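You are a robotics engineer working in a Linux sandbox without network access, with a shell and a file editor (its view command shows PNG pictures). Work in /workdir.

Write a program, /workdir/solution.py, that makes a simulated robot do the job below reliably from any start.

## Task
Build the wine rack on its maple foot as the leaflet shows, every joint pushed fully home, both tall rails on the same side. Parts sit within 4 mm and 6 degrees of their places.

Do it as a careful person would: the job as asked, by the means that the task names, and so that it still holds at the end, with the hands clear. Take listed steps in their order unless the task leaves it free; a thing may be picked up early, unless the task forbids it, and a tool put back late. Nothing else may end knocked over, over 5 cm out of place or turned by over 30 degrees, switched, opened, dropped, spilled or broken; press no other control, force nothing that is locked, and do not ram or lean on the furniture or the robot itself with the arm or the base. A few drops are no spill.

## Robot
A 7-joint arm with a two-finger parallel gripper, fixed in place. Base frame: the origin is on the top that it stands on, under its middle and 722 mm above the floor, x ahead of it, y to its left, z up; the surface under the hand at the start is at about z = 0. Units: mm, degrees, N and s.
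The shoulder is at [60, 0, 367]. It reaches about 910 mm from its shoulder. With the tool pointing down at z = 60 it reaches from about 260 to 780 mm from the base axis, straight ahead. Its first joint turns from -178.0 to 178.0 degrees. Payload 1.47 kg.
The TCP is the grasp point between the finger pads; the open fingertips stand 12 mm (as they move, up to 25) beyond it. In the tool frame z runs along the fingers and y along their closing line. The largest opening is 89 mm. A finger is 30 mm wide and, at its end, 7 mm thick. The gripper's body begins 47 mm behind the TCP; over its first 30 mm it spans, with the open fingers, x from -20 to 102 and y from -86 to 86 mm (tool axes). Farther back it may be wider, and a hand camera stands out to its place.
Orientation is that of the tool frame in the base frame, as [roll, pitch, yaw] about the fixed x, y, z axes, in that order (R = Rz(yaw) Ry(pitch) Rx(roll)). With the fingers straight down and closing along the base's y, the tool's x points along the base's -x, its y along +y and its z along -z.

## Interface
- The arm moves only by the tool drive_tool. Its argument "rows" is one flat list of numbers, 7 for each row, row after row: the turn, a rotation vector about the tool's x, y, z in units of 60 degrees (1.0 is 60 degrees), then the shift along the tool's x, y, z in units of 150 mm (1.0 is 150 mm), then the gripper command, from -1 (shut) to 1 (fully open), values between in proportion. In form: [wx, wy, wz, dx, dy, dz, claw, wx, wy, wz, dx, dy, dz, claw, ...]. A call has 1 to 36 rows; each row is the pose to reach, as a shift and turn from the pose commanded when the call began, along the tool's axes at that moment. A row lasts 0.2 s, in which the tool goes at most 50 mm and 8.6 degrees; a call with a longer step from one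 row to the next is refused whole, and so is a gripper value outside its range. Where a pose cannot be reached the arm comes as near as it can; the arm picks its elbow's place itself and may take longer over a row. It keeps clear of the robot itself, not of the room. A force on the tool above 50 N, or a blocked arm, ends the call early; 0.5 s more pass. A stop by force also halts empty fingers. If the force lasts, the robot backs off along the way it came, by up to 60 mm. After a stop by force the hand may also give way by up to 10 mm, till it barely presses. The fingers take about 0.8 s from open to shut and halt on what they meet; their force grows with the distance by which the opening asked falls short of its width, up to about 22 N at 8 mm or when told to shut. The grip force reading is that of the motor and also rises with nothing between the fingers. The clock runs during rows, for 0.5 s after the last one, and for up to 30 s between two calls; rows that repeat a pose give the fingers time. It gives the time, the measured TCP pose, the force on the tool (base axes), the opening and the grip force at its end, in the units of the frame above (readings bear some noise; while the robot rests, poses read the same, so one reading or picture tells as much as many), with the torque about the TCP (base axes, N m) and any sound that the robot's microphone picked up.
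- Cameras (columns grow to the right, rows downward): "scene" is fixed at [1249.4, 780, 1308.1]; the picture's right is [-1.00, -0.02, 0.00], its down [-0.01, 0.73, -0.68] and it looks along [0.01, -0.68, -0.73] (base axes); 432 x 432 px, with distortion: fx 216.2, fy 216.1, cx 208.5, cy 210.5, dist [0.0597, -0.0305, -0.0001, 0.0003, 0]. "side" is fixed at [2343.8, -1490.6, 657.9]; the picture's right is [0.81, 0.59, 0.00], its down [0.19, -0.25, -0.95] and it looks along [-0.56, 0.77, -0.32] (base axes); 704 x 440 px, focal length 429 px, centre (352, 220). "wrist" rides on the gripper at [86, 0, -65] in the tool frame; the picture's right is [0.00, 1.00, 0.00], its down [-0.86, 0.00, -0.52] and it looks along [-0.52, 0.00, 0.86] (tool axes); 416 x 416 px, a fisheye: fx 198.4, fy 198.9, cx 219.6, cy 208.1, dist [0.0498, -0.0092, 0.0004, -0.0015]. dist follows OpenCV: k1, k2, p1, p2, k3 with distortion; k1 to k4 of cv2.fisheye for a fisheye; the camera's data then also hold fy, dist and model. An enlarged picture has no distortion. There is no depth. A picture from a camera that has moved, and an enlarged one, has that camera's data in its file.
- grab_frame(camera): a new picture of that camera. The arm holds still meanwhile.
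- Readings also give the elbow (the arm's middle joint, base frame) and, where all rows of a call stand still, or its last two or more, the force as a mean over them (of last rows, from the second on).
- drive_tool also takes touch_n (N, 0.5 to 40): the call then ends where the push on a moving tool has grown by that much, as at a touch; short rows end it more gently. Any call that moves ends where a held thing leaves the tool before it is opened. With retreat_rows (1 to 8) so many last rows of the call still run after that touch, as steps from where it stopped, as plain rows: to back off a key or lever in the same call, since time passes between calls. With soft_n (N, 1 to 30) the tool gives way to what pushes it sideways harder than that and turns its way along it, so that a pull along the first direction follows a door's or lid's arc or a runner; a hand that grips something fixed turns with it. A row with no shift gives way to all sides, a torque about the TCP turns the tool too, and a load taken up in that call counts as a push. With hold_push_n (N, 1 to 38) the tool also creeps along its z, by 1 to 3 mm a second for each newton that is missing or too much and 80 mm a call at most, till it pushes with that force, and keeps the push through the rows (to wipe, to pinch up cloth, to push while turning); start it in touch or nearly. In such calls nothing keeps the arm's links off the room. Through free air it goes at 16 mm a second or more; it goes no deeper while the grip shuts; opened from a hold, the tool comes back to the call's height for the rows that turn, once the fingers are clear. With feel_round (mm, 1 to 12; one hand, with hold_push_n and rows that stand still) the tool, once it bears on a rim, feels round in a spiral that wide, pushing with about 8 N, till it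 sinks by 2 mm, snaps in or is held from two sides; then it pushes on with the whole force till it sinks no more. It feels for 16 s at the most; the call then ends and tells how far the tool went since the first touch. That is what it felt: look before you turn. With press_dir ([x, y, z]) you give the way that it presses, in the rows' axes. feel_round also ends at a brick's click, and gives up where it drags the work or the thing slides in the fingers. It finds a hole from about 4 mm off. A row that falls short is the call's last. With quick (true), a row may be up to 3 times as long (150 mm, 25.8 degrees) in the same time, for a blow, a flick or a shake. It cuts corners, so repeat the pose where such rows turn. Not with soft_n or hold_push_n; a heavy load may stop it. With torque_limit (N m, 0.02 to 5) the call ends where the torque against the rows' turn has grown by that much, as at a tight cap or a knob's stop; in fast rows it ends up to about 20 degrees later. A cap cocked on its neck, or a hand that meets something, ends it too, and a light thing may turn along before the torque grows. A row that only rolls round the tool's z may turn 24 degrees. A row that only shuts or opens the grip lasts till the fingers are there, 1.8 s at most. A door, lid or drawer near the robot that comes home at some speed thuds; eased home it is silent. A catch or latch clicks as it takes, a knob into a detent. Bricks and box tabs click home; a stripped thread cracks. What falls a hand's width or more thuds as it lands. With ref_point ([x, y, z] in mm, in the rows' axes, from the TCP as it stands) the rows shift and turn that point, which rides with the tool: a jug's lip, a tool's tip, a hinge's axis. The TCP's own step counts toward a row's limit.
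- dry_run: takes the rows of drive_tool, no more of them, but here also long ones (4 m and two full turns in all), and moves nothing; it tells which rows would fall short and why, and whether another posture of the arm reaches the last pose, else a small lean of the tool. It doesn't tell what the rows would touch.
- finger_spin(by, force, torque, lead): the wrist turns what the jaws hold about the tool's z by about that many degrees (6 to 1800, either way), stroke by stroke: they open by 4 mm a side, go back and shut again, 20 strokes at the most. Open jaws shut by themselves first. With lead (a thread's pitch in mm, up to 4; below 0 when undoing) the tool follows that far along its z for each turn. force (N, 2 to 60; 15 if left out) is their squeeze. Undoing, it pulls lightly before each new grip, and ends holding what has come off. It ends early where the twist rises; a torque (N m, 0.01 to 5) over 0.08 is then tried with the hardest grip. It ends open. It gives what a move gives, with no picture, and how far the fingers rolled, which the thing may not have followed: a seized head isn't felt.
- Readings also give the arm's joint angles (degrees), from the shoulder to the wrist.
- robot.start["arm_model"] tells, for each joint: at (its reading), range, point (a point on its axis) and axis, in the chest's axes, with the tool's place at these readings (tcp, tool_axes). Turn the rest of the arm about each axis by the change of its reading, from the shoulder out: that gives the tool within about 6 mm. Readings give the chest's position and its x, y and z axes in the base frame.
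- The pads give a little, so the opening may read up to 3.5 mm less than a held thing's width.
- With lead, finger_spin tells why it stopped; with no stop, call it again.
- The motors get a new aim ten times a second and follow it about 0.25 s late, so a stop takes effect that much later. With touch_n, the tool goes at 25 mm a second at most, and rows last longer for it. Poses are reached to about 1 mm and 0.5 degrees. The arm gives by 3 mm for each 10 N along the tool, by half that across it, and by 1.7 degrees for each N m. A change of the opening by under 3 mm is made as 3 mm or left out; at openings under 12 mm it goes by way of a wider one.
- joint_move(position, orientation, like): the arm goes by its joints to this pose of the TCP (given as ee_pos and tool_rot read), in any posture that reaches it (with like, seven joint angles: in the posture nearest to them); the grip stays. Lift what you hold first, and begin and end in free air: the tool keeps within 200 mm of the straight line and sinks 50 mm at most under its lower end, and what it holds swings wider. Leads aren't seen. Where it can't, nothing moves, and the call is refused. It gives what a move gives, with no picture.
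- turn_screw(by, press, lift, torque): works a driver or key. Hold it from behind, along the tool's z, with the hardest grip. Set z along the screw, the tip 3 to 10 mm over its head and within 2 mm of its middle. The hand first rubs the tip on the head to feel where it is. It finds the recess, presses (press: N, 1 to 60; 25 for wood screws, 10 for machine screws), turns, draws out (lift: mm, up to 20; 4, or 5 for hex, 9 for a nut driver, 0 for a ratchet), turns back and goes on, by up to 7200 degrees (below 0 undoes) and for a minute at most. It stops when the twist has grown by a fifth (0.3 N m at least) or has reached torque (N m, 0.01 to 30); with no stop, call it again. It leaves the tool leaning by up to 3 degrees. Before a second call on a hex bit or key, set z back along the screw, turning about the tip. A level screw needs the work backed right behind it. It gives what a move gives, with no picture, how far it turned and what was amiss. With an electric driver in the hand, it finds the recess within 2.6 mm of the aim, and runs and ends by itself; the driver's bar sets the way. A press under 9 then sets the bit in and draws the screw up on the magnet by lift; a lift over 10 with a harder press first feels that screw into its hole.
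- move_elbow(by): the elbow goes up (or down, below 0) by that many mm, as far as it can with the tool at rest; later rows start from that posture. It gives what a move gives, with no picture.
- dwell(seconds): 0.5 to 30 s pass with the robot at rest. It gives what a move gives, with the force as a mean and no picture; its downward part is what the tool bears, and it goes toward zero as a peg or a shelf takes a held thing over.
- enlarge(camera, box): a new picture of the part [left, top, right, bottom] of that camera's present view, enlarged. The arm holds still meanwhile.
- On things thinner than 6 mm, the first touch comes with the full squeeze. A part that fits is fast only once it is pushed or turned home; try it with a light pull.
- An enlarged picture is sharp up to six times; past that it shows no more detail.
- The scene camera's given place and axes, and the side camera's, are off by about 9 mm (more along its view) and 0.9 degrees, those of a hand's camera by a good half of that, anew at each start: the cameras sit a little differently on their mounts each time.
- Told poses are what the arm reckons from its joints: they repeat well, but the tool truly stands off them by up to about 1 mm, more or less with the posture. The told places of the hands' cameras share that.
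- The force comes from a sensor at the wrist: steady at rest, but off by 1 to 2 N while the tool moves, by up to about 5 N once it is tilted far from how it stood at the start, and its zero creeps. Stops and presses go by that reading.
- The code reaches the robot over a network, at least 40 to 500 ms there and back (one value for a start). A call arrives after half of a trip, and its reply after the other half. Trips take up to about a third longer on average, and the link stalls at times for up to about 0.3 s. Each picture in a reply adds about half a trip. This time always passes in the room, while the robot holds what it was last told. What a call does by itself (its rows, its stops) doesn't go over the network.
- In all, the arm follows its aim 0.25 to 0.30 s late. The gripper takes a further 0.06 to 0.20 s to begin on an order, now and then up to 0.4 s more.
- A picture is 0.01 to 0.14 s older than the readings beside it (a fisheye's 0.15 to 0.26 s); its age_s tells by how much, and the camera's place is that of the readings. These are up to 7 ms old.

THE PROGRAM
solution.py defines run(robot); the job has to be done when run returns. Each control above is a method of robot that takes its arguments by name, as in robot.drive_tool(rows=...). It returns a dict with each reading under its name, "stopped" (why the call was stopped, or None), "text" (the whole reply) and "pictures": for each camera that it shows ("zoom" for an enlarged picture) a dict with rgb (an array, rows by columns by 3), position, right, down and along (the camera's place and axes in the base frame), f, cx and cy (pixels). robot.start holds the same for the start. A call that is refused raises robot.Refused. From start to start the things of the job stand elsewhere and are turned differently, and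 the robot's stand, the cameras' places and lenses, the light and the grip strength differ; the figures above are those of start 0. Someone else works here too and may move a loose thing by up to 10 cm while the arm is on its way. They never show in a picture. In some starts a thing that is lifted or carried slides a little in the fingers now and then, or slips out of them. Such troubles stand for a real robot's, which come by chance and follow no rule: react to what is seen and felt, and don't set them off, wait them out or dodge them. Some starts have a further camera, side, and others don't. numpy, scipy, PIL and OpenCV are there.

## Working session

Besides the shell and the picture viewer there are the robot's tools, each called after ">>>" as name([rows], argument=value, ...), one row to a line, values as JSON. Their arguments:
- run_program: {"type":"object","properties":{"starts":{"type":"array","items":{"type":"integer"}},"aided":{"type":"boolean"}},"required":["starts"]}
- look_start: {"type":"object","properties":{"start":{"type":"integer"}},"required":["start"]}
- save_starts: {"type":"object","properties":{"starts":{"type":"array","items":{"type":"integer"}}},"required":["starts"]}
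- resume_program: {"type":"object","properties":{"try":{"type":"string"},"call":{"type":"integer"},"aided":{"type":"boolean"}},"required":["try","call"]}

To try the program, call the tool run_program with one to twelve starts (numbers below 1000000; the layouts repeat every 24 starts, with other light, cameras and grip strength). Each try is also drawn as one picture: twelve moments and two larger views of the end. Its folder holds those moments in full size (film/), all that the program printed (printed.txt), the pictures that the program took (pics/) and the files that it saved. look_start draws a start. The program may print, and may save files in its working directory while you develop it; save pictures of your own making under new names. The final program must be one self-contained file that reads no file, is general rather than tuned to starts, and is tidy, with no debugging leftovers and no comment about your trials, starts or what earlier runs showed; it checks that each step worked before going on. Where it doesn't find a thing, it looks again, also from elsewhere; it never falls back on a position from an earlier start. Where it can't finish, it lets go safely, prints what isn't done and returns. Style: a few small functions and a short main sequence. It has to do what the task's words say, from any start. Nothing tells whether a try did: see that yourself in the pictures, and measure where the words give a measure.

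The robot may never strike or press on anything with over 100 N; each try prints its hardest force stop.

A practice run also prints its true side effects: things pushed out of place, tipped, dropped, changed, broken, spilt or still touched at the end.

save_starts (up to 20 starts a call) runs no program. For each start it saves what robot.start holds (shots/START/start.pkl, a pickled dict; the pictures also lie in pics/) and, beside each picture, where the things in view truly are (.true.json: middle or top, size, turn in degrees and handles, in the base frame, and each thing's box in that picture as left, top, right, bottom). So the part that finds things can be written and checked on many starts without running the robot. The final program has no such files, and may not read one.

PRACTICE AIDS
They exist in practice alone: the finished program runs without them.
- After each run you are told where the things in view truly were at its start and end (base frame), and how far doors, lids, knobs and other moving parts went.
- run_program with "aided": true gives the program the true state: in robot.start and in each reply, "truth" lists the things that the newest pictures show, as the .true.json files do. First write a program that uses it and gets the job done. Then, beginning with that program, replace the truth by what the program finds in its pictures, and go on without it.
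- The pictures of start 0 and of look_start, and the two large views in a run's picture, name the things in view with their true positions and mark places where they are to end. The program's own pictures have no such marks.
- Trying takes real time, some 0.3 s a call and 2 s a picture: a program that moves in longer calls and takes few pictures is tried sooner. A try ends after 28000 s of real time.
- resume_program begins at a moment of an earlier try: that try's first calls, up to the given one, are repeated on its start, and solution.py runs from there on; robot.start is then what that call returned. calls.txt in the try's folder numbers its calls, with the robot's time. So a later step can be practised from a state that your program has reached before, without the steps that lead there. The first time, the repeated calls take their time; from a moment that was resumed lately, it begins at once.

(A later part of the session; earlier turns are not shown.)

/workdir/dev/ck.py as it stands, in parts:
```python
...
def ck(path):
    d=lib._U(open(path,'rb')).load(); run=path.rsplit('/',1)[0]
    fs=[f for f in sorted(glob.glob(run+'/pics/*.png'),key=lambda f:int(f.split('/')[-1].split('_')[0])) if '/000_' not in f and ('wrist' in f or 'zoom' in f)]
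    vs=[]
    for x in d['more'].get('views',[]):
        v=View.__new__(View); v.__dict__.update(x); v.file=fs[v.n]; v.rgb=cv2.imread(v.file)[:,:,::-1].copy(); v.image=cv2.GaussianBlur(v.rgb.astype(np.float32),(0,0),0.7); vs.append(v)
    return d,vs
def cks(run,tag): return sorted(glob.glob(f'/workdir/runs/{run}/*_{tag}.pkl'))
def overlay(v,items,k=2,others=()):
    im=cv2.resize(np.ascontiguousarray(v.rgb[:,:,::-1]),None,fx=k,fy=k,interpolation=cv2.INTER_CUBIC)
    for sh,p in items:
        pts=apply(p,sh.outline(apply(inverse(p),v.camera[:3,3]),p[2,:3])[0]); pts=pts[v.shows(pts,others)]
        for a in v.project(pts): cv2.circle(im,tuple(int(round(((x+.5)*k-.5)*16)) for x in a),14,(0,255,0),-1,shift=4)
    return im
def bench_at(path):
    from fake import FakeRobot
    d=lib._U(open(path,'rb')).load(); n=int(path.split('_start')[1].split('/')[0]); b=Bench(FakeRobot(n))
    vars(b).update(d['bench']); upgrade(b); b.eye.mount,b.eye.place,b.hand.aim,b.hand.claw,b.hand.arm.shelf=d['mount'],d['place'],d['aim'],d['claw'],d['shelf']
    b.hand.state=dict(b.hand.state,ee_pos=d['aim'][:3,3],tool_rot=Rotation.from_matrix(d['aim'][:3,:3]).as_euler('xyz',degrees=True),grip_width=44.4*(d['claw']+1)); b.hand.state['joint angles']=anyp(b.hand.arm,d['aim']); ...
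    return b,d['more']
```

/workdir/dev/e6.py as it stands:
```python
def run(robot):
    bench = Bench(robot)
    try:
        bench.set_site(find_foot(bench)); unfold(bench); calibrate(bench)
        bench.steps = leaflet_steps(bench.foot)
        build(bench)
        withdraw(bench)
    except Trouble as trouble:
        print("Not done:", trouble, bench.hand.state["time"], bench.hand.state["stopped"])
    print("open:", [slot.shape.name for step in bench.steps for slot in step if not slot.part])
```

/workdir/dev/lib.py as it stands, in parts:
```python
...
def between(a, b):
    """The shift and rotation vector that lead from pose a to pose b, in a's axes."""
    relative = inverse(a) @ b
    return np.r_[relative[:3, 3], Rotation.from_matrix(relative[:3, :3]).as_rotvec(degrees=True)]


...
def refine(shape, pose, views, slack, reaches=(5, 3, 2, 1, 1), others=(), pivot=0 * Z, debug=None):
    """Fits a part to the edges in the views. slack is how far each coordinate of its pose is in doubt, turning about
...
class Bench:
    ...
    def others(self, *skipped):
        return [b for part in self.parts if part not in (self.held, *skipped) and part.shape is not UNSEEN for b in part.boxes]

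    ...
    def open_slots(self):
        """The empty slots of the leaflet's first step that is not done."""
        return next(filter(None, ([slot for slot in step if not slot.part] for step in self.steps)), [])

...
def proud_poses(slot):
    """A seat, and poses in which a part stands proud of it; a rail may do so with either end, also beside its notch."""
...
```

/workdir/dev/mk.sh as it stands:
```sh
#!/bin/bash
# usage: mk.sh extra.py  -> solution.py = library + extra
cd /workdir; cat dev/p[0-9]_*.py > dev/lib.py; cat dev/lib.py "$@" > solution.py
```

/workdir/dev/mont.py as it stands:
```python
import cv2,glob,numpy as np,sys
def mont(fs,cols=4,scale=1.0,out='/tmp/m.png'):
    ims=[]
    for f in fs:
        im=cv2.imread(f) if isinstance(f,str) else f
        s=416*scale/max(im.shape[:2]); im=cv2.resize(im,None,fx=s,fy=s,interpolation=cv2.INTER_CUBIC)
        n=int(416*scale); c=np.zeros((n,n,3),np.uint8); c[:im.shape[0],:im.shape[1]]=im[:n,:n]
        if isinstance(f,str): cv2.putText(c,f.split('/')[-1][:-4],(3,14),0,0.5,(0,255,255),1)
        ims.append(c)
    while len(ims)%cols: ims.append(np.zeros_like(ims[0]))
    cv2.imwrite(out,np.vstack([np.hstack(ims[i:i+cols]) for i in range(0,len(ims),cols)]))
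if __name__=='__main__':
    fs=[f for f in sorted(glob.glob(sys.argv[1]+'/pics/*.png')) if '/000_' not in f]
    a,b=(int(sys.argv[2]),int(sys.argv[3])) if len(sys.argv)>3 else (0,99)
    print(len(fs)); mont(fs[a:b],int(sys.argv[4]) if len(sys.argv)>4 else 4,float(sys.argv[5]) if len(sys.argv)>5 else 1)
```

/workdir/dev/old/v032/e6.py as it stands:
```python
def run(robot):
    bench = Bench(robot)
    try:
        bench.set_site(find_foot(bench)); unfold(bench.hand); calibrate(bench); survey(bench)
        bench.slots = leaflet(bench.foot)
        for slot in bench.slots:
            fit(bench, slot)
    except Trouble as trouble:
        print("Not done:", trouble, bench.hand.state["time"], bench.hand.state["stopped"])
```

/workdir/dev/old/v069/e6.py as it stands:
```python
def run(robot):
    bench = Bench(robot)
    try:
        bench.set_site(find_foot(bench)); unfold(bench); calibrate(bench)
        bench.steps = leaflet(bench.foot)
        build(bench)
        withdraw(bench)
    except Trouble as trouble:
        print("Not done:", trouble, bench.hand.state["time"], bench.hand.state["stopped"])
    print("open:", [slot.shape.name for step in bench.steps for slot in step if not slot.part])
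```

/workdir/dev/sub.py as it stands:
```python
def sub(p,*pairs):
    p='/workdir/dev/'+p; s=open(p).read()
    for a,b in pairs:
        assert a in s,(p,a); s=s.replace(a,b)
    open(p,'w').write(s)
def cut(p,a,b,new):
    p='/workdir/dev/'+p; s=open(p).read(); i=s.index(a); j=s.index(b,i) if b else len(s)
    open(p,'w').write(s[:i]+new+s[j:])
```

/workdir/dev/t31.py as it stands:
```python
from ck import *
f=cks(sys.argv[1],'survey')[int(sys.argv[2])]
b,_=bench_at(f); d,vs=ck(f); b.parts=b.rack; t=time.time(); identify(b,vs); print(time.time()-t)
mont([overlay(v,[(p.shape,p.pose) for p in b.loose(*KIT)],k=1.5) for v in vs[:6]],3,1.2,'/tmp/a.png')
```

```bash
cd /workdir/dev; export OMP_NUM_THREADS=1 OPENBLAS_NUM_THREADS=1; python -W ignore t31.py 074_start2410 0 | grep -v "swarm\|  fit"; cat > t45.py <<'EOF'
from ck import *
f=cks(sys.argv[1],'verify')[int(sys.argv[2])]
b,m=bench_at(f); d,vs=ck(f); part=m['part']; slot=[s for s in b.open_slots() if s.shape is part.shape][0]
slack = [1, 1, 2, 0.5, 1, 0.5 * (not part.shape.turned)]
t=time.time()
for p in proud_poses(slot):
    fit=refine(part.shape,p,vs,slack,others=b.others(part)); print(between(slot.seat,p).round(1),between(slot.seat,fit.pose).round(1),round(fit.support,2))
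print(time.time()-t)
EOF
python -W ignore t45.py 074_start2410 -1
```

```text
12.600201606750488
[ 0. -0.  0.  0.  0. -0.] [ 0.   0.3 -0.8 -0.   0.   0. ] 0.39
[ 0. -0.  6.  0.  0. -0.] [0.4 0.1 6.7 0.  0.5 0.1] 0.31
[ 0. -0. 12.  0.  0. -0.] [ 0.4 -0.1 12.4  0.   0.   0.1] 0.33
[ 0. -0. 20.  0.  0. -0.] [ 0.5  0.4 20.6 -0.1  0.4  0. ] 0.29
[ 0. -0. 30.  0.  0. -0.] [ 0.4 -0.4 29.7  0.1 -0.   0.3] 0.3
[ 0.  -0.   6.5 -0.  -2.9 -0. ] [-0.3 -0.5  6.3  0.1 -2.9  0.1] 0.36
[ 0.   5.   6.5  0.1 -2.9  2.2] [-0.1  5.   7.   0.2 -3.   2.4] 0.3
[-0.  -5.   6.5 -0.1 -2.9 -2.2] [-0.1 -5.2  7.5  0.  -3.3 -2.3] 0.36
[ 0.  -0.   6.5  0.   2.9 -0. ] [ 0.2  0.1  5.8 -0.   3.5  0.2] 0.3
[ 0.   5.  13.   0.   0.   2.2] [-0.   5.2 13.7 -0.  -0.1  2.3] 0.24
[-0.  -5.  13.   0.   0.  -2.2] [ 0.5 -5.5 13.   0.1  0.3 -2.2] 0.33
[ 0.   5.   6.5  0.1  2.9 -2.2] [-0.   5.2  6.4  0.   2.6 -2. ] 0.27
[ 0.   5.  13.   0.   0.  -2.2] [-0.3  4.8 12.8 -0.1 -0.1 -2.4] 0.31
[ 0.  -0.  13.   0.   0.  -4.4] [ 0.4 -0.1 12.4  0.1 -0.2 -4.1] 0.27
[-0.  -5.   6.5 -0.1  2.9  2.2] [-0.1 -5.   6.5 -0.   2.8  2.3] 0.27
[-0.  -5.  13.   0.   0.   2.2] [ 0.2 -5.1 13.4  0.1 -0.1  2.1] 0.38
[ 0.  -0.  13.   0.   0.   4.4] [-0.6  0.1 12.1 -0.1 -0.5  4.4] 0.28
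0.7000269889831543
```

```bash
cd /workdir/dev; export OMP_NUM_THREADS=1 OPENBLAS_NUM_THREADS=1; cat >> t45.py <<'EOF'
mont([overlay(v,[(part.shape,slot.seat)],k=1.5) for v in vs],2,1,'/tmp/a.png')
EOF
python -W ignore t45.py 074_start2410 -1 >/dev/null
```

```text
(no output)
```

View /tmp/a.png

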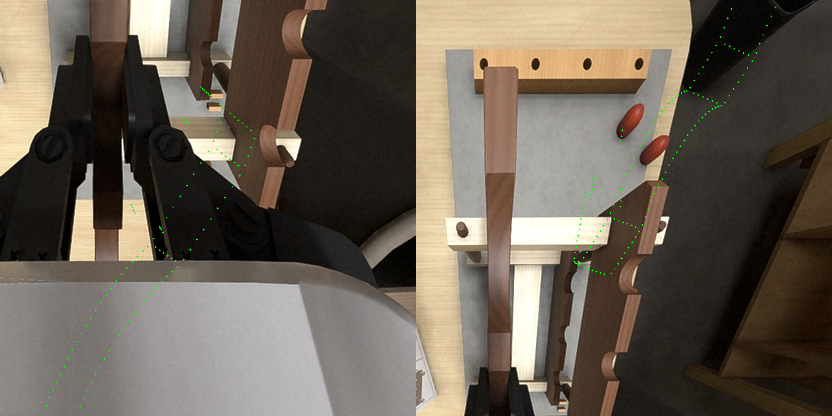

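```bash
cd /workdir/dev; ls ../runs/074_start2410/pics/*.png | head -5;  ls ../runs/074_start2410/pics/*.png | tail -3; ls ../runs/074_start2410/pics/*.png | wc -l; python -W ignore - <<'EOF'
from ck import *
d,vs=ck(cks('074_start2410','survey')[-1]); print([(v.n,v.file[-16:]) for v in vs])
EOF
```

```text
../runs/074_start2410/pics/378_zoom.png
../runs/074_start2410/pics/379_wrist.png
../runs/074_start2410/pics/387_zoom.png
../runs/074_start2410/pics/388_zoom.png
../runs/074_start2410/pics/408_zoom.png
../runs/074_start2410/pics/890_wrist.png
../runs/074_start2410/pics/893_wrist.png
../runs/074_start2410/pics/896_wrist.png
109
[(100, 'cs/859_wrist.png'), (101, 'cs/862_wrist.png'), (102, 'cs/868_wrist.png'), (103, 'cs/871_wrist.png'), (104, 'cs/877_wrist.png'), (105, 'cs/884_wrist.png'), (106, 'cs/890_wrist.png')]
```

```bash
cd /workdir/dev; export OMP_NUM_THREADS=1 OPENBLAS_NUM_THREADS=1; python - <<'EOF'
from sub import *
sub('ck.py', ("    vs=[]\n", "    vs=[]\n    if 'PATH =' in open(run+'/solution.py').read(): fs=fs[1+('zoom' in fs[0]):]\n"))
EOF
python -W ignore t31.py 074_start2410 0 | grep -v "swarm\|  fit"; python -W ignore t45.py 074_start2410 -1
```

```text
seen low rail [-61.72  -0.74 126.29   0.04  -4.9   91.99] [ 282.86 -390.43  138.29] 0.85
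seen finial [172.68 160.44   0.29  -0.01  -0.04  -0.04] [ 517.14 -229.08   12.29] 0.99
seen finial [186.28 281.23   0.2   -0.09  -0.1   -0.04] [ 530.66 -108.29   12.2 ] 0.99
seen finial [141.76 314.96   0.71   0.06   0.13  -0.04] [486.11 -74.58  12.71] 0.98
seen finial [192.44  63.96  -0.75 -12.29  89.35  12.29] [ 536.97 -325.55   11.25] 0.84
8.60024356842041
[ 0. -0.  0.  0.  0. -0.] [-0.1 -0.5 -0.3  0.1  0.1 -0.2] 0.37
[ 0. -0.  6.  0.  0. -0.] [-0.1 -0.4  5.   0.2 -0.1  0.5] 0.38
[ 0. -0. 12.  0.  0. -0.] [-0.1 -0.4 11.8  0.  -0.3 -0. ] 0.26
[ 0. -0. 20.  0.  0. -0.] [ 0.2 -0.1 21.   0.  -0.1 -0.1] 0.25
[ 0. -0. 30.  0.  0. -0.] [-1.1  0.3 29.4 -0.1 -0.1 -0.5] 0.33
[ 0.  -0.   6.5 -0.  -2.9 -0. ] [-1.3 -0.1  7.1  0.1 -3.4 -0. ] 0.49
[ 0.   5.   6.5  0.1 -2.9  2.2] [-1.7  4.2  7.2  0.1 -3.   2.2] 0.94
[-0.  -5.   6.5 -0.1 -2.9 -2.2] [-1.4 -4.6  7.5 -0.1 -3.4 -2.2] 0.37
[ 0.  -0.   6.5  0.   2.9 -0. ] [-0.  -0.2  5.7 -0.   3.3 -0.2] 0.27
[ 0.   5.  13.   0.   0.   2.2] [-0.2  3.8  9.9 -0.1 -0.6  2.8] 0.63
[-0.  -5.  13.   0.   0.  -2.2] [-0.3 -4.8 13.  -0.1 -0.4 -2.5] 0.27
[ 0.   5.   6.5  0.1  2.9 -2.2] [-0.4  5.3  5.3 -0.   2.3 -1.9] 0.26
[ 0.   5.  13.   0.   0.  -2.2] [-0.4  4.8 13.2 -0.  -0.2 -2.4] 0.3
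[ 0.  -0.  13.   0.   0.  -4.4] [-0.2 -0.5 12.4  0.  -0.8 -4.2] 0.26
[-0.  -5.   6.5 -0.1  2.9  2.2] [-0.3 -5.   5.6 -0.1  3.1  2.2] 0.38
[-0.  -5.  13.   0.   0.   2.2] [ 0.  -6.  12.5  0.1  0.1  1.9] 0.34
[ 0.  -0.  13.   0.   0.   4.4] [-0.5  0.4 12.   0.   0.3  4.4] 0.47
0.6081404685974121
```

```bash
cd /workdir/dev; ./mk.sh dev/e6.py; mkdir -p old/v074; cp p*.py e6.py old/v074/
```

```text
(no output)
```

>>> run_program(starts=[2422,2401,2403,2404,2406,2409,2411,2412,2413,2416])

```text
start 2422: the program ran to its end; ended at 991 s after 547 calls; force stops 0; side effects: none; picture: runs/075_start2422/film.png
truly, at the start (base frame, mm): tall notched rail middle [375.0, -585.0, 45.0], turned 180.0 degrees; low scalloped rail middle [375.0, -641.0, 35.0], turned 180.0 degrees; notched maple runner middle [375.0, -200.0, 25.0], turned 90.0 degrees; tall notched rail middle [375.0, -697.0, 45.0], turned 180.0 degrees; low scalloped rail middle [375.0, -753.0, 35.0], turned 180.0 degrees; notched maple runner middle [375.0, -143.0, 25.0], turned 90.0 degrees; turned walnut post middle [480.0, -22.0, 89.0], turned 90.0 degrees; red finial middle [216.0, -102.0, 27.0], turned 173.0 degrees; turned walnut post middle [410.0, -22.0, 89.0], turned 90.0 degrees; red finial middle [126.0, -198.0, 12.0], turned 105.0 degrees; turned walnut post middle [340.0, -22.0, 89.0], turned 90.0 degrees; red finial middle [506.0, -245.0, 27.0], turned 87.0 degrees; turned walnut post middle [270.0, -22.0, 89.0], turned 90.0 degrees; red finial middle [421.0, -82.0, 27.0], turned -22.0 degrees; maple rack foot middle [345.0, -390.0, 25.0], turned 90.0 degrees; wine rack parts board middle [375.0, -390.0, 15.0], turned 90.0 degrees
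truly, at the end (base frame, mm): tall notched rail middle [404.0, -387.0, 45.0], turned 90.0 degrees; low scalloped rail middle [284.0, -388.0, 35.0], turned 90.0 degrees; notched maple runner middle [345.0, -518.0, 146.0], turned 90.0 degrees; tall notched rail middle [404.0, -387.0, 166.0], turned -90.0 degrees; low scalloped rail middle [284.0, -388.0, 156.0], turned -90.0 degrees; notched maple runner middle [344.0, -258.0, 146.0], turned 90.0 degrees; turned walnut post middle [437.0, -517.0, 97.0], turned 31.0 degrees; red finial middle [251.0, -257.0, 174.0], turned 84.0 degrees; turned walnut post middle [437.0, -257.0, 97.0], turned 61.0 degrees; red finial middle [438.0, -517.0, 174.0], turned -119.0 degrees; turned walnut post middle [251.0, -518.0, 97.0], turned 13.0 degrees; red finial middle [437.0, -257.0, 174.0], turned 72.0 degrees; turned walnut post middle [251.0, -257.0, 97.0], turned 32.0 degrees; red finial middle [252.0, -518.0, 174.0], turned -24.0 degrees; maple rack foot middle [344.0, -387.0, 25.0], turned 90.0 degrees; wine rack parts board middle [375.0, -390.0, 15.0], turned 90.0 degrees
open: []

start 2401: the program ran to its end; ended at 757 s after 531 calls; force stops 0; side effects: none; picture: runs/075_start2401/film.png
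truly, at the start (base frame, mm): tall notched rail middle [679.0, -148.0, 45.0], turned -135.0 degrees; low scalloped rail middle [755.0, -185.0, 35.0], turned -135.0 degrees; notched maple runner middle [587.0, 159.0, 25.0], turned -143.0 degrees; tall notched rail middle [758.0, -228.0, 45.0], turned -135.0 degrees; low scalloped rail middle [798.0, -267.0, 35.0], turned -135.0 degrees; notched maple runner middle [365.0, 99.0, 25.0], turned 125.0 degrees; turned walnut post middle [355.0, 324.0, 89.0], turned 135.0 degrees; red finial middle [440.0, 287.0, 27.0], turned 121.0 degrees; turned walnut post middle [305.0, 274.0, 89.0], turned 135.0 degrees; red finial middle [247.0, 153.0, 27.0], turned 56.0 degrees; turned walnut post middle [256.0, 225.0, 89.0], turned 135.0 degrees; red finial middle [300.0, 180.0, 27.0], turned 135.0 degrees; turned walnut post middle [206.0, 175.0, 89.0], turned 135.0 degrees; red finial middle [274.0, 105.0, 27.0], turned 53.0 degrees; maple rack foot middle [520.0, -32.0, 25.0], turned 135.0 degrees; wine rack parts board middle [541.0, -11.0, 15.0], turned 135.0 degrees
truly, at the end (base frame, mm): tall notched rail middle [560.0, 11.0, 45.0], turned 135.0 degrees; low scalloped rail middle [475.0, -73.0, 35.0], turned -45.0 degrees; notched maple runner middle [610.0, -123.0, 146.0], turned -45.0 degrees; tall notched rail middle [561.0, 11.0, 166.0], turned -45.0 degrees; low scalloped rail middle [476.0, -74.0, 156.0], turned -45.0 degrees; notched maple runner middle [426.0, 61.0, 146.0], turned 135.0 degrees; turned walnut post middle [676.0, -57.0, 97.0], turned 91.0 degrees; red finial middle [676.0, -57.0, 174.0], turned 132.0 degrees; turned walnut post middle [492.0, 126.0, 97.0], turned 105.0 degrees; red finial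 middle [360.0, -5.0, 174.0], turned -38.0 degrees; turned walnut post middle [544.0, -189.0, 97.0], turned 77.0 degrees; red finial middle [492.0, 126.0, 174.0], turned 135.0 degrees; turned walnut post middle [361.0, -5.0, 97.0], turned 92.0 degrees; red finial middle [545.0, -188.0, 174.0], turned 38.0 degrees; maple rack foot middle [518.0, -31.0, 25.0], turned 135.0 degrees; wine rack parts board middle [541.0, -11.0, 15.0], turned 135.0 degrees
open: []

start 2403: the program ran to its end; ended at 734 s after 491 calls; force stops 0; side effects: none; picture: runs/075_start2403/film.png
truly, at the start (base frame, mm): tall notched rail middle [679.0, -148.0, 45.0], turned -135.0 degrees; low scalloped rail middle [718.0, -188.0, 35.0], turned -135.0 degrees; notched maple runner middle [588.0, 147.0, 25.0], turned -145.0 degrees; tall notched rail middle [758.0, -228.0, 45.0], turned -135.0 degrees; low scalloped rail middle [798.0, -267.0, 35.0], turned -135.0 degrees; notched maple runner middle [366.0, 164.0, 25.0], turned 135.0 degrees; turned walnut post middle [355.0, 324.0, 89.0], turned 135.0 degrees; red finial middle [474.0, 184.0, 27.0], turned 138.0 degrees; turned walnut post middle [305.0, 274.0, 89.0], turned 135.0 degrees; red finial middle [376.0, 369.0, 27.0], turned 160.0 degrees; turned walnut post middle [256.0, 225.0, 89.0], turned 135.0 degrees; red finial middle [269.0, 53.0, 27.0], turned 178.0 degrees; turned walnut post middle [206.0, 175.0, 89.0], turned 135.0 degrees; red finial middle [259.0, 155.0, 27.0], turned -8.0 degrees; wine rack leaflet middle [284.0, -229.0, 133.0], turned 136.0 degrees; maple rack foot middle [520.0, -32.0, 25.0], turned 135.0 degrees
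truly, at the end (base frame, mm): tall notched rail middle [561.0, 11.0, 45.0], turned 135.0 degrees; low scalloped rail middle [476.0, -74.0, 35.0], turned 135.0 degrees; notched maple runner middle [611.0, -123.0, 146.0], turned -45.0 degrees; tall notched rail middle [561.0, 12.0, 166.0], turned -45.0 degrees; low scalloped rail middle [476.0, -74.0, 156.0], turned -45.0 degrees; notched maple runner middle [427.0, 61.0, 146.0], turned 135.0 degrees; turned walnut post middle [676.0, -57.0, 97.0], turned 91.0 degrees; red finial middle [676.0, -57.0, 174.0], turned 110.0 degrees; turned walnut post middle [492.0, 127.0, 97.0], turned 104.0 degrees; red finial middle [492.0, 127.0, 174.0], turned 142.0 degrees; turned walnut post middle [545.0, -189.0, 97.0], turned 78.0 degrees; red finial middle [545.0, -188.0, 174.0], turned 168.0 degrees; turned walnut post middle [361.0, -5.0, 97.0], turned 91.0 degrees; red finial middle [361.0, -4.0, 174.0], turned -40.0 degrees; maple rack foot middle [518.0, -31.0, 25.0], turned 135.0 degrees; wine rack parts board middle [541.0, -10.0, 15.0], turned 135.0 degrees
open: []

start 2404: the program ran to its end; ended at 718 s after 465 calls; force stops 1, the hardest at 50 N; side effects: wr finial1 is still touched; picture: runs/075_start2404/film.png
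truly, at the start (base frame, mm): tall notched rail middle [375.0, -585.0, 45.0], turned 180.0 degrees; low scalloped rail middle [375.0, -641.0, 35.0], turned 180.0 degrees; notched maple runner middle [375.0, -200.0, 25.0], turned 90.0 degrees; tall notched rail middle [375.0, -697.0, 45.0], turned 180.0 degrees; low scalloped rail middle [375.0, -753.0, 35.0], turned 180.0 degrees; notched maple runner middle [375.0, -143.0, 25.0], turned 90.0 degrees; turned walnut post middle [480.0, -22.0, 89.0], turned 90.0 degrees; red finial middle [496.0, -352.0, 27.0], turned -47.0 degrees; turned walnut post middle [410.0, -22.0, 89.0], turned 90.0 degrees; red finial middle [547.0, -11.0, 15.0], turned 22.0 degrees; turned walnut post middle [340.0, -22.0, 89.0], turned 90.0 degrees; red finial middle [518.0, -171.0, 27.0], turned -25.0 degrees; turned walnut post middle [270.0, -22.0, 89.0], turned 90.0 degrees; red finial middle [220.0, -142.0, 27.0], turned 41.0 degrees; maple rack foot middle [345.0, -390.0, 25.0], turned 90.0 degrees; wine rack leaflet middle [4.0, -347.0, 133.0], turned 78.0 degrees
truly, at the end (base frame, mm): tall notched rail middle [378.0, -459.0, 45.0], turned 89.0 degrees; low scalloped rail middle [258.0, -457.0, 35.0], turned 89.0 degrees; notched maple runner middle [315.0, -588.0, 146.0], turned 90.0 degrees; tall notched rail middle [371.0, -460.0, 173.0], turned -88.0 degrees; low scalloped rail middle [257.0, -459.0, 156.0], turned -91.0 degrees; notched maple runner middle [319.0, -328.0, 146.0], turned 90.0 degrees; turned walnut post middle [409.0, -588.0, 97.0], turned 35.0 degrees; red finial middle [408.0, -588.0, 174.0], turned -21.0 degrees; turned walnut post middle [412.0, -328.0, 97.0], turned 57.0 degrees; red finial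 middle [396.0, -306.0, 207.0], turned 22.0 degrees; turned walnut post middle [222.0, -588.0, 97.0], turned 12.0 degrees; red finial middle [407.0, -368.0, 24.0], turned 2.0 degrees; turned walnut post middle [226.0, -328.0, 97.0], turned 50.0 degrees; red finial middle [210.0, -168.0, 27.0], turned 39.0 degrees; wine rack parts board middle [364.0, -420.0, 15.0], turned 90.0 degrees; maple rack foot middle [318.0, -458.0, 25.0], turned 89.0 degrees
Trying again: the arm was stopped on its way: the force on the tool passed its limit at 50 N (the readings are from after the stop); the commanded pose is now the measured one
Trying again: there is no clear way
Trying again: there is no clear way
Trying again: there is no clear way
Trying again: there is no clear way
Trying again: there is no clear way
Trying again: there is no clear way
Trying again: there is no clear way
Trying again: there is no clear way
Trying again: there is no clear way
Trying again: there is no clear way
Trying again: there is no clear way
Not done: there is no clear way 717.6 None
open: ['finial', 'finial']

start 2406: the program ran to its end; ended at 801 s after 493 calls; force stops 0; side effects: none; picture: runs/075_start2406/film.png
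truly, at the start (base frame, mm): tall notched rail middle [679.0, -148.0, 45.0], turned -135.0 degrees; low scalloped rail middle [718.0, -188.0, 35.0], turned -135.0 degrees; notched maple runner middle [406.0, 124.0, 25.0], turned 135.0 degrees; tall notched rail middle [758.0, -228.0, 45.0], turned -135.0 degrees; low scalloped rail middle [798.0, -267.0, 35.0], turned -135.0 degrees; notched maple runner middle [366.0, 164.0, 25.0], turned 135.0 degrees; turned walnut post middle [355.0, 324.0, 89.0], turned 135.0 degrees; red finial middle [439.0, 291.0, 27.0], turned 23.0 degrees; turned walnut post middle [305.0, 274.0, 89.0], turned 135.0 degrees; red finial middle [601.0, 86.0, 27.0], turned 148.0 degrees; turned walnut post middle [256.0, 225.0, 89.0], turned 135.0 degrees; red finial middle [246.0, 130.0, 27.0], turned -134.0 degrees; turned walnut post middle [206.0, 175.0, 89.0], turned 135.0 degrees; red finial middle [521.0, 168.0, 27.0], turned -113.0 degrees; maple rack foot middle [520.0, -32.0, 25.0], turned 135.0 degrees; wine rack parts board middle [541.0, -11.0, 15.0], turned 135.0 degrees
truly, at the end (base frame, mm): tall notched rail middle [560.0, 11.0, 45.0], turned 135.0 degrees; low scalloped rail middle [475.0, -73.0, 35.0], turned 135.0 degrees; notched maple runner middle [609.0, -123.0, 146.0], turned 135.0 degrees; tall notched rail middle [560.0, 12.0, 166.0], turned -45.0 degrees; low scalloped rail middle [475.0, -73.0, 156.0], turned -45.0 degrees; notched maple runner middle [426.0, 62.0, 146.0], turned 135.0 degrees; turned walnut post middle [675.0, -57.0, 97.0], turned 91.0 degrees; red finial middle [544.0, -188.0, 174.0], turned 22.0 degrees; turned walnut post middle [491.0, 127.0, 97.0], turned 104.0 degrees; red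 finial middle [675.0, -57.0, 174.0], turned 163.0 degrees; turned walnut post middle [543.0, -189.0, 97.0], turned 76.0 degrees; red finial middle [360.0, -3.0, 174.0], turned -148.0 degrees; turned walnut post middle [360.0, -4.0, 97.0], turned 90.0 degrees; red finial middle [491.0, 127.0, 174.0], turned -83.0 degrees; maple rack foot middle [517.0, -31.0, 25.0], turned 135.0 degrees; wine rack parts board middle [541.0, -10.0, 15.0], turned 135.0 degrees
open: []

start 2409: the program ran to its end; ended at 765 s after 510 calls; force stops 0; side effects: none; picture: runs/075_start2409/film.png
truly, at the start (base frame, mm): tall notched rail middle [375.0, -585.0, 45.0], turned 180.0 degrees; low scalloped rail middle [375.0, -641.0, 35.0], turned 180.0 degrees; notched maple runner middle [375.0, -200.0, 25.0], turned 90.0 degrees; tall notched rail middle [375.0, -697.0, 45.0], turned 180.0 degrees; low scalloped rail middle [375.0, -753.0, 35.0], turned 180.0 degrees; notched maple runner middle [352.0, -155.0, 25.0], turned 90.0 degrees; turned walnut post middle [480.0, -22.0, 89.0], turned 90.0 degrees; red finial middle [505.0, -246.0, 27.0], turned 166.0 degrees; turned walnut post middle [410.0, -22.0, 89.0], turned 90.0 degrees; red finial middle [221.0, -102.0, 27.0], turned 53.0 degrees; turned walnut post middle [340.0, -22.0, 89.0], turned 90.0 degrees; red finial middle [498.0, -159.0, 27.0], turned -89.0 degrees; turned walnut post middle [270.0, -22.0, 89.0], turned 90.0 degrees; red finial middle [207.0, 20.0, 15.0], turned 100.0 degrees; wine rack leaflet middle [90.0, -453.0, 133.0], turned 91.0 degrees; maple rack foot middle [345.0, -390.0, 25.0], turned 90.0 degrees
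truly, at the end (base frame, mm): tall notched rail middle [404.0, -388.0, 45.0], turned 90.0 degrees; low scalloped rail middle [284.0, -388.0, 35.0], turned 90.0 degrees; notched maple runner middle [344.0, -518.0, 146.0], turned 90.0 degrees; tall notched rail middle [404.0, -388.0, 166.0], turned -90.0 degrees; low scalloped rail middle [284.0, -389.0, 156.0], turned -90.0 degrees; notched maple runner middle [344.0, -259.0, 146.0], turned 90.0 degrees; turned walnut post middle [437.0, -518.0, 97.0], turned 24.0 degrees; red finial middle [437.0, -518.0, 174.0], turned 147.0 degrees; turned walnut post middle [437.0, -258.0, 97.0], turned 69.0 degrees; red finial middle [252.0, -519.0, 174.0], turned 52.0 degrees; turned walnut post middle [251.0, -518.0, 97.0], turned 13.0 degrees; red finial middle [437.0, -258.0, 174.0], turned -88.0 degrees; turned walnut post middle [251.0, -259.0, 97.0], turned 46.0 degrees; red finial middle [251.0, -260.0, 174.0], turned 83.0 degrees; maple rack foot middle [344.0, -388.0, 25.0], turned 90.0 degrees; wine rack parts board middle [375.0, -390.0, 15.0], turned 90.0 degrees
open: []

start 2411: the program ran to its end; ended at 805 s after 491 calls; force stops 0; side effects: none; picture: runs/075_start2411/film.png
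truly, at the start (base frame, mm): tall notched rail middle [679.0, -148.0, 45.0], turned -135.0 degrees; low scalloped rail middle [718.0, -188.0, 35.0], turned -135.0 degrees; notched maple runner middle [406.0, 124.0, 25.0], turned 135.0 degrees; tall notched rail middle [758.0, -228.0, 45.0], turned -135.0 degrees; low scalloped rail middle [798.0, -267.0, 35.0], turned -135.0 degrees; notched maple runner middle [366.0, 164.0, 25.0], turned 135.0 degrees; turned walnut post middle [355.0, 324.0, 89.0], turned 135.0 degrees; red finial middle [559.0, 134.0, 27.0], turned 135.0 degrees; turned walnut post middle [305.0, 274.0, 89.0], turned 135.0 degrees; red finial middle [407.0, 340.0, 27.0], turned 78.0 degrees; turned walnut post middle [256.0, 225.0, 89.0], turned 135.0 degrees; red finial middle [535.0, 214.0, 27.0], turned 37.0 degrees; turned walnut post middle [206.0, 175.0, 89.0], turned 135.0 degrees; red finial middle [224.0, 83.0, 27.0], turned 100.0 degrees
truly, at the end (base frame, mm): tall notched rail middle [560.0, 11.0, 45.0], turned 135.0 degrees; low scalloped rail middle [475.0, -74.0, 35.0], turned 135.0 degrees; notched maple runner middle [609.0, -123.0, 146.0], turned 135.0 degrees; tall notched rail middle [560.0, 11.0, 166.0], turned -45.0 degrees; low scalloped rail middle [475.0, -73.0, 156.0], turned -45.0 degrees; notched maple runner middle [426.0, 61.0, 146.0], turned 135.0 degrees; turned walnut post middle [675.0, -58.0, 97.0], turned 91.0 degrees; red finial middle [676.0, -58.0, 174.0], turned 120.0 degrees; turned walnut post middle [492.0, 127.0, 97.0], turned 105.0 degrees; red finial middle [543.0, -189.0, 174.0], turned 63.0 degrees; turned walnut post middle [543.0, -189.0, 97.0], turned 63.0 degrees; red finial middle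 [492.0, 127.0, 174.0], turned 38.0 degrees; turned walnut post middle [360.0, -4.0, 97.0], turned 90.0 degrees; red finial middle [360.0, -4.0, 174.0], turned 89.0 degrees; maple rack foot middle [517.0, -31.0, 25.0], turned 135.0 degrees; wine rack parts board middle [541.0, -11.0, 15.0], turned 135.0 degrees
open: []

start 2412: the program ran to its end; ended at 780 s after 545 calls; force stops 0; side effects: none; picture: runs/075_start2412/film.png
truly, at the start (base frame, mm): tall notched rail middle [375.0, -535.0, 45.0], turned 180.0 degrees; low scalloped rail middle [375.0, -591.0, 35.0], turned 180.0 degrees; notched maple runner middle [375.0, -150.0, 25.0], turned 90.0 degrees; tall notched rail middle [375.0, -647.0, 45.0], turned 180.0 degrees; low scalloped rail middle [375.0, -703.0, 35.0], turned 180.0 degrees; notched maple runner middle [375.0, -93.0, 25.0], turned 90.0 degrees; turned walnut post middle [480.0, 28.0, 89.0], turned 90.0 degrees; red finial middle [236.0, -111.0, 27.0], turned -15.0 degrees; turned walnut post middle [410.0, 28.0, 89.0], turned 90.0 degrees; red finial middle [216.0, -51.0, 27.0], turned -80.0 degrees; turned walnut post middle [340.0, 28.0, 89.0], turned 90.0 degrees; red finial middle [317.0, -17.0, 27.0], turned -134.0 degrees; turned walnut post middle [270.0, 28.0, 89.0], turned 90.0 degrees; red finial middle [260.0, -47.0, 27.0], turned -175.0 degrees; maple rack foot middle [345.0, -340.0, 25.0], turned 90.0 degrees; wine rack parts board middle [375.0, -340.0, 15.0], turned 90.0 degrees
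truly, at the end (base frame, mm): tall notched rail middle [404.0, -338.0, 45.0], turned 90.0 degrees; low scalloped rail middle [284.0, -338.0, 35.0], turned 90.0 degrees; notched maple runner middle [344.0, -468.0, 146.0], turned 90.0 degrees; tall notched rail middle [404.0, -338.0, 166.0], turned 90.0 degrees; low scalloped rail middle [284.0, -338.0, 156.0], turned -90.0 degrees; notched maple runner middle [344.0, -208.0, 146.0], turned 90.0 degrees; turned walnut post middle [437.0, -468.0, 97.0], turned 45.0 degrees; red finial middle [437.0, -467.0, 174.0], turned -15.0 degrees; turned walnut post middle [437.0, -208.0, 97.0], turned 56.0 degrees; red finial middle [256.0, -209.0, 181.0], turned -98.0 degrees; turned walnut post middle [251.0, -468.0, 97.0], turned 15.0 degrees; red finial middle [437.0, -208.0, 174.0], turned -129.0 degrees; turned walnut post middle [251.0, -208.0, 97.0], turned 36.0 degrees; red finial middle [251.0, -468.0, 174.0], turned 169.0 degrees; maple rack foot middle [344.0, -338.0, 25.0], turned 90.0 degrees; wine rack parts board middle [375.0, -340.0, 15.0], turned 90.0 degrees
Trying again: a finial is not where it was
open: []

start 2413: the program ran to its end; ended at 903 s after 563 calls; force stops 0; side effects: none; picture: runs/075_start2413/film.png
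truly, at the start (base frame, mm): tall notched rail middle [375.0, -585.0, 45.0], turned 180.0 degrees; low scalloped rail middle [375.0, -641.0, 35.0], turned 180.0 degrees; notched maple runner middle [375.0, -200.0, 25.0], turned 90.0 degrees; tall notched rail middle [375.0, -697.0, 45.0], turned 180.0 degrees; low scalloped rail middle [390.0, -767.0, 37.0], turned -8.0 degrees; notched maple runner middle [375.0, -143.0, 25.0], turned 90.0 degrees; turned walnut post middle [480.0, -22.0, 89.0], turned 90.0 degrees; red finial middle [295.0, -100.0, 27.0], turned 92.0 degrees; turned walnut post middle [410.0, -22.0, 89.0], turned 90.0 degrees; red finial middle [383.0, -65.0, 27.0], turned -59.0 degrees; turned walnut post middle [340.0, -22.0, 89.0], turned 90.0 degrees; red finial middle [185.0, 21.0, 12.0], turned -91.0 degrees; turned walnut post middle [270.0, -22.0, 89.0], turned 90.0 degrees; red finial middle [492.0, -252.0, 27.0], turned 5.0 degrees; wine rack leaflet middle [55.0, -446.0, 133.0], turned 97.0 degrees; maple rack foot middle [345.0, -390.0, 25.0], turned 90.0 degrees
truly, at the end (base frame, mm): tall notched rail middle [403.0, -388.0, 45.0], turned 90.0 degrees; low scalloped rail middle [283.0, -387.0, 35.0], turned 90.0 degrees; notched maple runner middle [343.0, -517.0, 146.0], turned 90.0 degrees; tall notched rail middle [403.0, -388.0, 166.0], turned -90.0 degrees; low scalloped rail middle [283.0, -387.0, 156.0], turned 90.0 degrees; notched maple runner middle [344.0, -257.0, 146.0], turned 90.0 degrees; turned walnut post middle [436.0, -518.0, 97.0], turned 31.0 degrees; red finial middle [250.0, -517.0, 174.0], turned 90.0 degrees; turned walnut post middle [437.0, -258.0, 97.0], turned 60.0 degrees; red finial middle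 [437.0, -257.0, 174.0], turned 2.0 degrees; turned walnut post middle [250.0, -517.0, 97.0], turned 14.0 degrees; red finial middle [251.0, -257.0, 174.0], turned 119.0 degrees; turned walnut post middle [251.0, -257.0, 97.0], turned 31.0 degrees; red finial middle [436.0, -518.0, 174.0], turned 6.0 degrees; maple rack foot middle [343.0, -387.0, 25.0], turned 90.0 degrees; wine rack parts board middle [374.0, -389.0, 15.0], turned 90.0 degrees
open: []

start 2416: the program ran to its end; ended at 931 s after 524 calls; force stops 0; side effects: none; picture: runs/075_start2416/film.png
truly, at the start (base frame, mm): tall notched rail middle [375.0, -585.0, 45.0], turned 180.0 degrees; low scalloped rail middle [375.0, -641.0, 35.0], turned 180.0 degrees; notched maple runner middle [375.0, -200.0, 25.0], turned 90.0 degrees; tall notched rail middle [375.0, -697.0, 45.0], turned 180.0 degrees; low scalloped rail middle [375.0, -753.0, 35.0], turned 180.0 degrees; notched maple runner middle [375.0, -143.0, 25.0], turned 90.0 degrees; turned walnut post middle [480.0, -22.0, 89.0], turned 90.0 degrees; red finial middle [514.0, -117.0, 27.0], turned -68.0 degrees; turned walnut post middle [410.0, -22.0, 89.0], turned 90.0 degrees; red finial middle [190.0, -194.0, 12.0], turned -106.0 degrees; turned walnut post middle [340.0, -22.0, 89.0], turned 90.0 degrees; red finial middle [466.0, -104.0, 27.0], turned 10.0 degrees; turned walnut post middle [270.0, -22.0, 89.0], turned 90.0 degrees; red finial middle [423.0, -76.0, 27.0], turned -153.0 degrees; maple rack foot middle [345.0, -390.0, 25.0], turned 90.0 degrees; wine rack parts board middle [375.0, -390.0, 15.0], turned 90.0 degrees
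truly, at the end (base frame, mm): tall notched rail middle [404.0, -388.0, 45.0], turned 90.0 degrees; low scalloped rail middle [285.0, -388.0, 35.0], turned 90.0 degrees; notched maple runner middle [344.0, -518.0, 146.0], turned 90.0 degrees; tall notched rail middle [405.0, -388.0, 166.0], turned -90.0 degrees; low scalloped rail middle [285.0, -388.0, 156.0], turned -90.0 degrees; notched maple runner middle [346.0, -258.0, 146.0], turned 90.0 degrees; turned walnut post middle [437.0, -518.0, 97.0], turned 31.0 degrees; red finial middle [438.0, -258.0, 174.0], turned -70.0 degrees; turned walnut post middle [438.0, -259.0, 97.0], turned 59.0 degrees; red finial middle [437.0, -518.0, 174.0], turned -121.0 degrees; turned walnut post middle [251.0, -518.0, 97.0], turned 14.0 degrees; red finial middle [252.0, -517.0, 174.0], turned 9.0 degrees; turned walnut post middle [252.0, -258.0, 97.0], turned 30.0 degrees; red finial middle [253.0, -257.0, 174.0], turned -18.0 degrees; maple rack foot middle [344.0, -388.0, 25.0], turned 90.0 degrees; wine rack parts board middle [375.0, -390.0, 15.0], turned 90.0 degrees
open: []
```

```bash
cd /workdir/runs; sed -n '/===== finial/,$p' 075_start2404/log.txt | sed 's/  */ /g' | cut -c1-190 | head -40; tail -22 075_start2404/calls.txt | tr '\n' ';'
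```

```text
===== finial [151. 38. 15.] True [ 0. 0. -27.5 0. -0. 45. ] 40 55 0 40 55 0 581.7
inspect finial [-0.39 0.38 -0.28 -0.04 0.07 0. ] 0.95
gripped 24.0 28.1 [ 0.1 -0.1 0.3]
lifted 24.0 [ 0.4 -0.4 -0.2] 26.09 26.0 599.0
gentle [-4. 0. 4. 0. -1. -0. 0.] 98.35 96.93
gentle [ 0. -0. -0. 0. 0. -0. 0.] 176.91 176.07
in hand [ 0.17 0.45 -0.34 0. 0. 0. ] 0.98 [-0.44 0.42 -0.78 0. 0.77 0. ] 0.98 24.0
support runner [ 0.24 -0.19 0.3 -0. 0.01 0.19] 0.92
down 12.15 [ 1.32 1.37 -12.15 -0.2 0.1 0. ] [ 0.5 -0.1 -0.1] 24.0 stopped in row 1: 
in hand [-0.72 -0.27 -0.2 -0. 0. 0. ] 0.9 [-1.21 -0.16 1.71 0.01 10.59 -0. ] 0.98 24.0
support runner [-0.14 -0.18 0.15 -0. 0. -0.09] 0.95
down -0.5 [ 0.22 -0.68 0.5 0.1 0.29 -0. ] [-0.4 -0.1 6.9] 24.0 None
pushed -2.4 [-0.2 0.1 2. ]
verify [-0.02 0.37 -0.04 -0.02 0.21 0. ] 0.94 [0.94 0.42 0.48 0.45 0.3 ]
===== finial [173. 220. 15.] True [ -0. 0. -27.5 -0. -0. 15. ] 40 55 0 40 55 0 627.3
inspect finial [-0.18 -0.33 -1.05 -0.02 0.15 0. ] 0.95
gripped 23.5 28.3 [0.1 0.1 0. ]
lifted 23.5 [-0.1 0. 0.2] 25.96 26.0 645.5
in hand [-0.79 0.98 0.52 -0.01 0. 0. ] 0.97 [-0.27 0.9 -0.82 -0. -8.48 -0. ] 0.96 23.5
support runner [ 0.36 -0.32 0.15 0. 0.01 -0.04] 0.92
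down -0.31 [ 0.36 -0.11 0.31 -0.01 -0.1 0. ] [-0.3 -0.1 0.6] 23.5 stopped in row 1: 
pushed -0.61 [ 0.6 -0.3 0.1]
verify [-0.38 0.54 0.29 -0.1 0.34 0. ] 0.95 [0.95 0.91 0.48 0.5 0.4 ]
===== finial [202. 380. 2.] True [ -0.63 0. -31.54 -0. 25. -0. ] 40 55 0 40 55 0 663.0
inspect finial [ 0.51 -0.89 0.02 0.04 0. 0. ] 0.94
gripped 23.5 27.7 [0. 0. 0.2]
lifted 23.5 [-0.3 -0.2 -0.3] 26.18 26.0 679.9
gentle [ 3. -0. -8. 1. -22. 0. 19.] 250.55 242.07
gentle [ -3. -1. -7. 3. -47. -1. 39.] 221.36 199.8
posture [ -8.19 23.82 1.42 146.15 43.86 -6.77 -50.15] [-10.7 22.8 -5.4 149.4 -3.2 -7.4 -11. ] 221.36 199.8
gentle [ -51. 3. 31. 10. -107. -14. 84.] 162.09 116.41
posture [-12.47 14.04 0.44 151. 86.92 6.36 -97.39] [-63.8 17.5 31.9 160.6 -20.2 -7.2 -13.1] 162.09 116.41
gentle [-16. 1. 6. 0. -41. -0. 31.] 117.96 100.11
posture [-35.42 8.75 15.9 158.97 21.86 -1.24 -41.56] [-51. 9.6 22. 159.2 -19. -1.6 -10.3] 117.96 100.11
gentle [-106. 10. 90. 6. -76. -6. 58.] 98.81 73.53
posture [ -7.04 -0.01 -0.1 157.34 63.91 4.72 -70.03] [-113.3 9.8 90.2 163.2 -12.3 -1.6 -12.3] 98.81 73.53
TROUBLE 694.5 [ 56. 82. 210.] the arm was stopped on its way: the force on the tool passed its limit at 50 N (the readings are from after the stop); the commanded pose is now the measured on
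TROUBLE 695.7 [ 56. 83. 210.] there is no clear way
TROUBLE 697.8 [ 56. 83. 210.] there is no clear way
TROUBLE 700.0 [ 56. 83. 210.] there is no clear way
444 679.9 s drive_tool;445 680.9 s drive_tool;446 682.7 s drive_tool;447 684.2 s drive_tool;448 686.0 s drive_tool;449 688.7 s drive_tool;450 690.3 s drive_tool;451 691.8 s joint_move;452 693.1 s joint_move;453 694.5 s joint_move;454 695.7 s dwell;455 697.8 s dwell;456 700.0 s dwell;457 702.1 s dwell;458 704.0 s dwell;459 706.0 s dwell;460 707.9 s dwell;461 709.8 s dwell;462 711.8 s dwell;463 713.7 s dwell;464 715.6 s dwell;465 717.6 s dwell;
```

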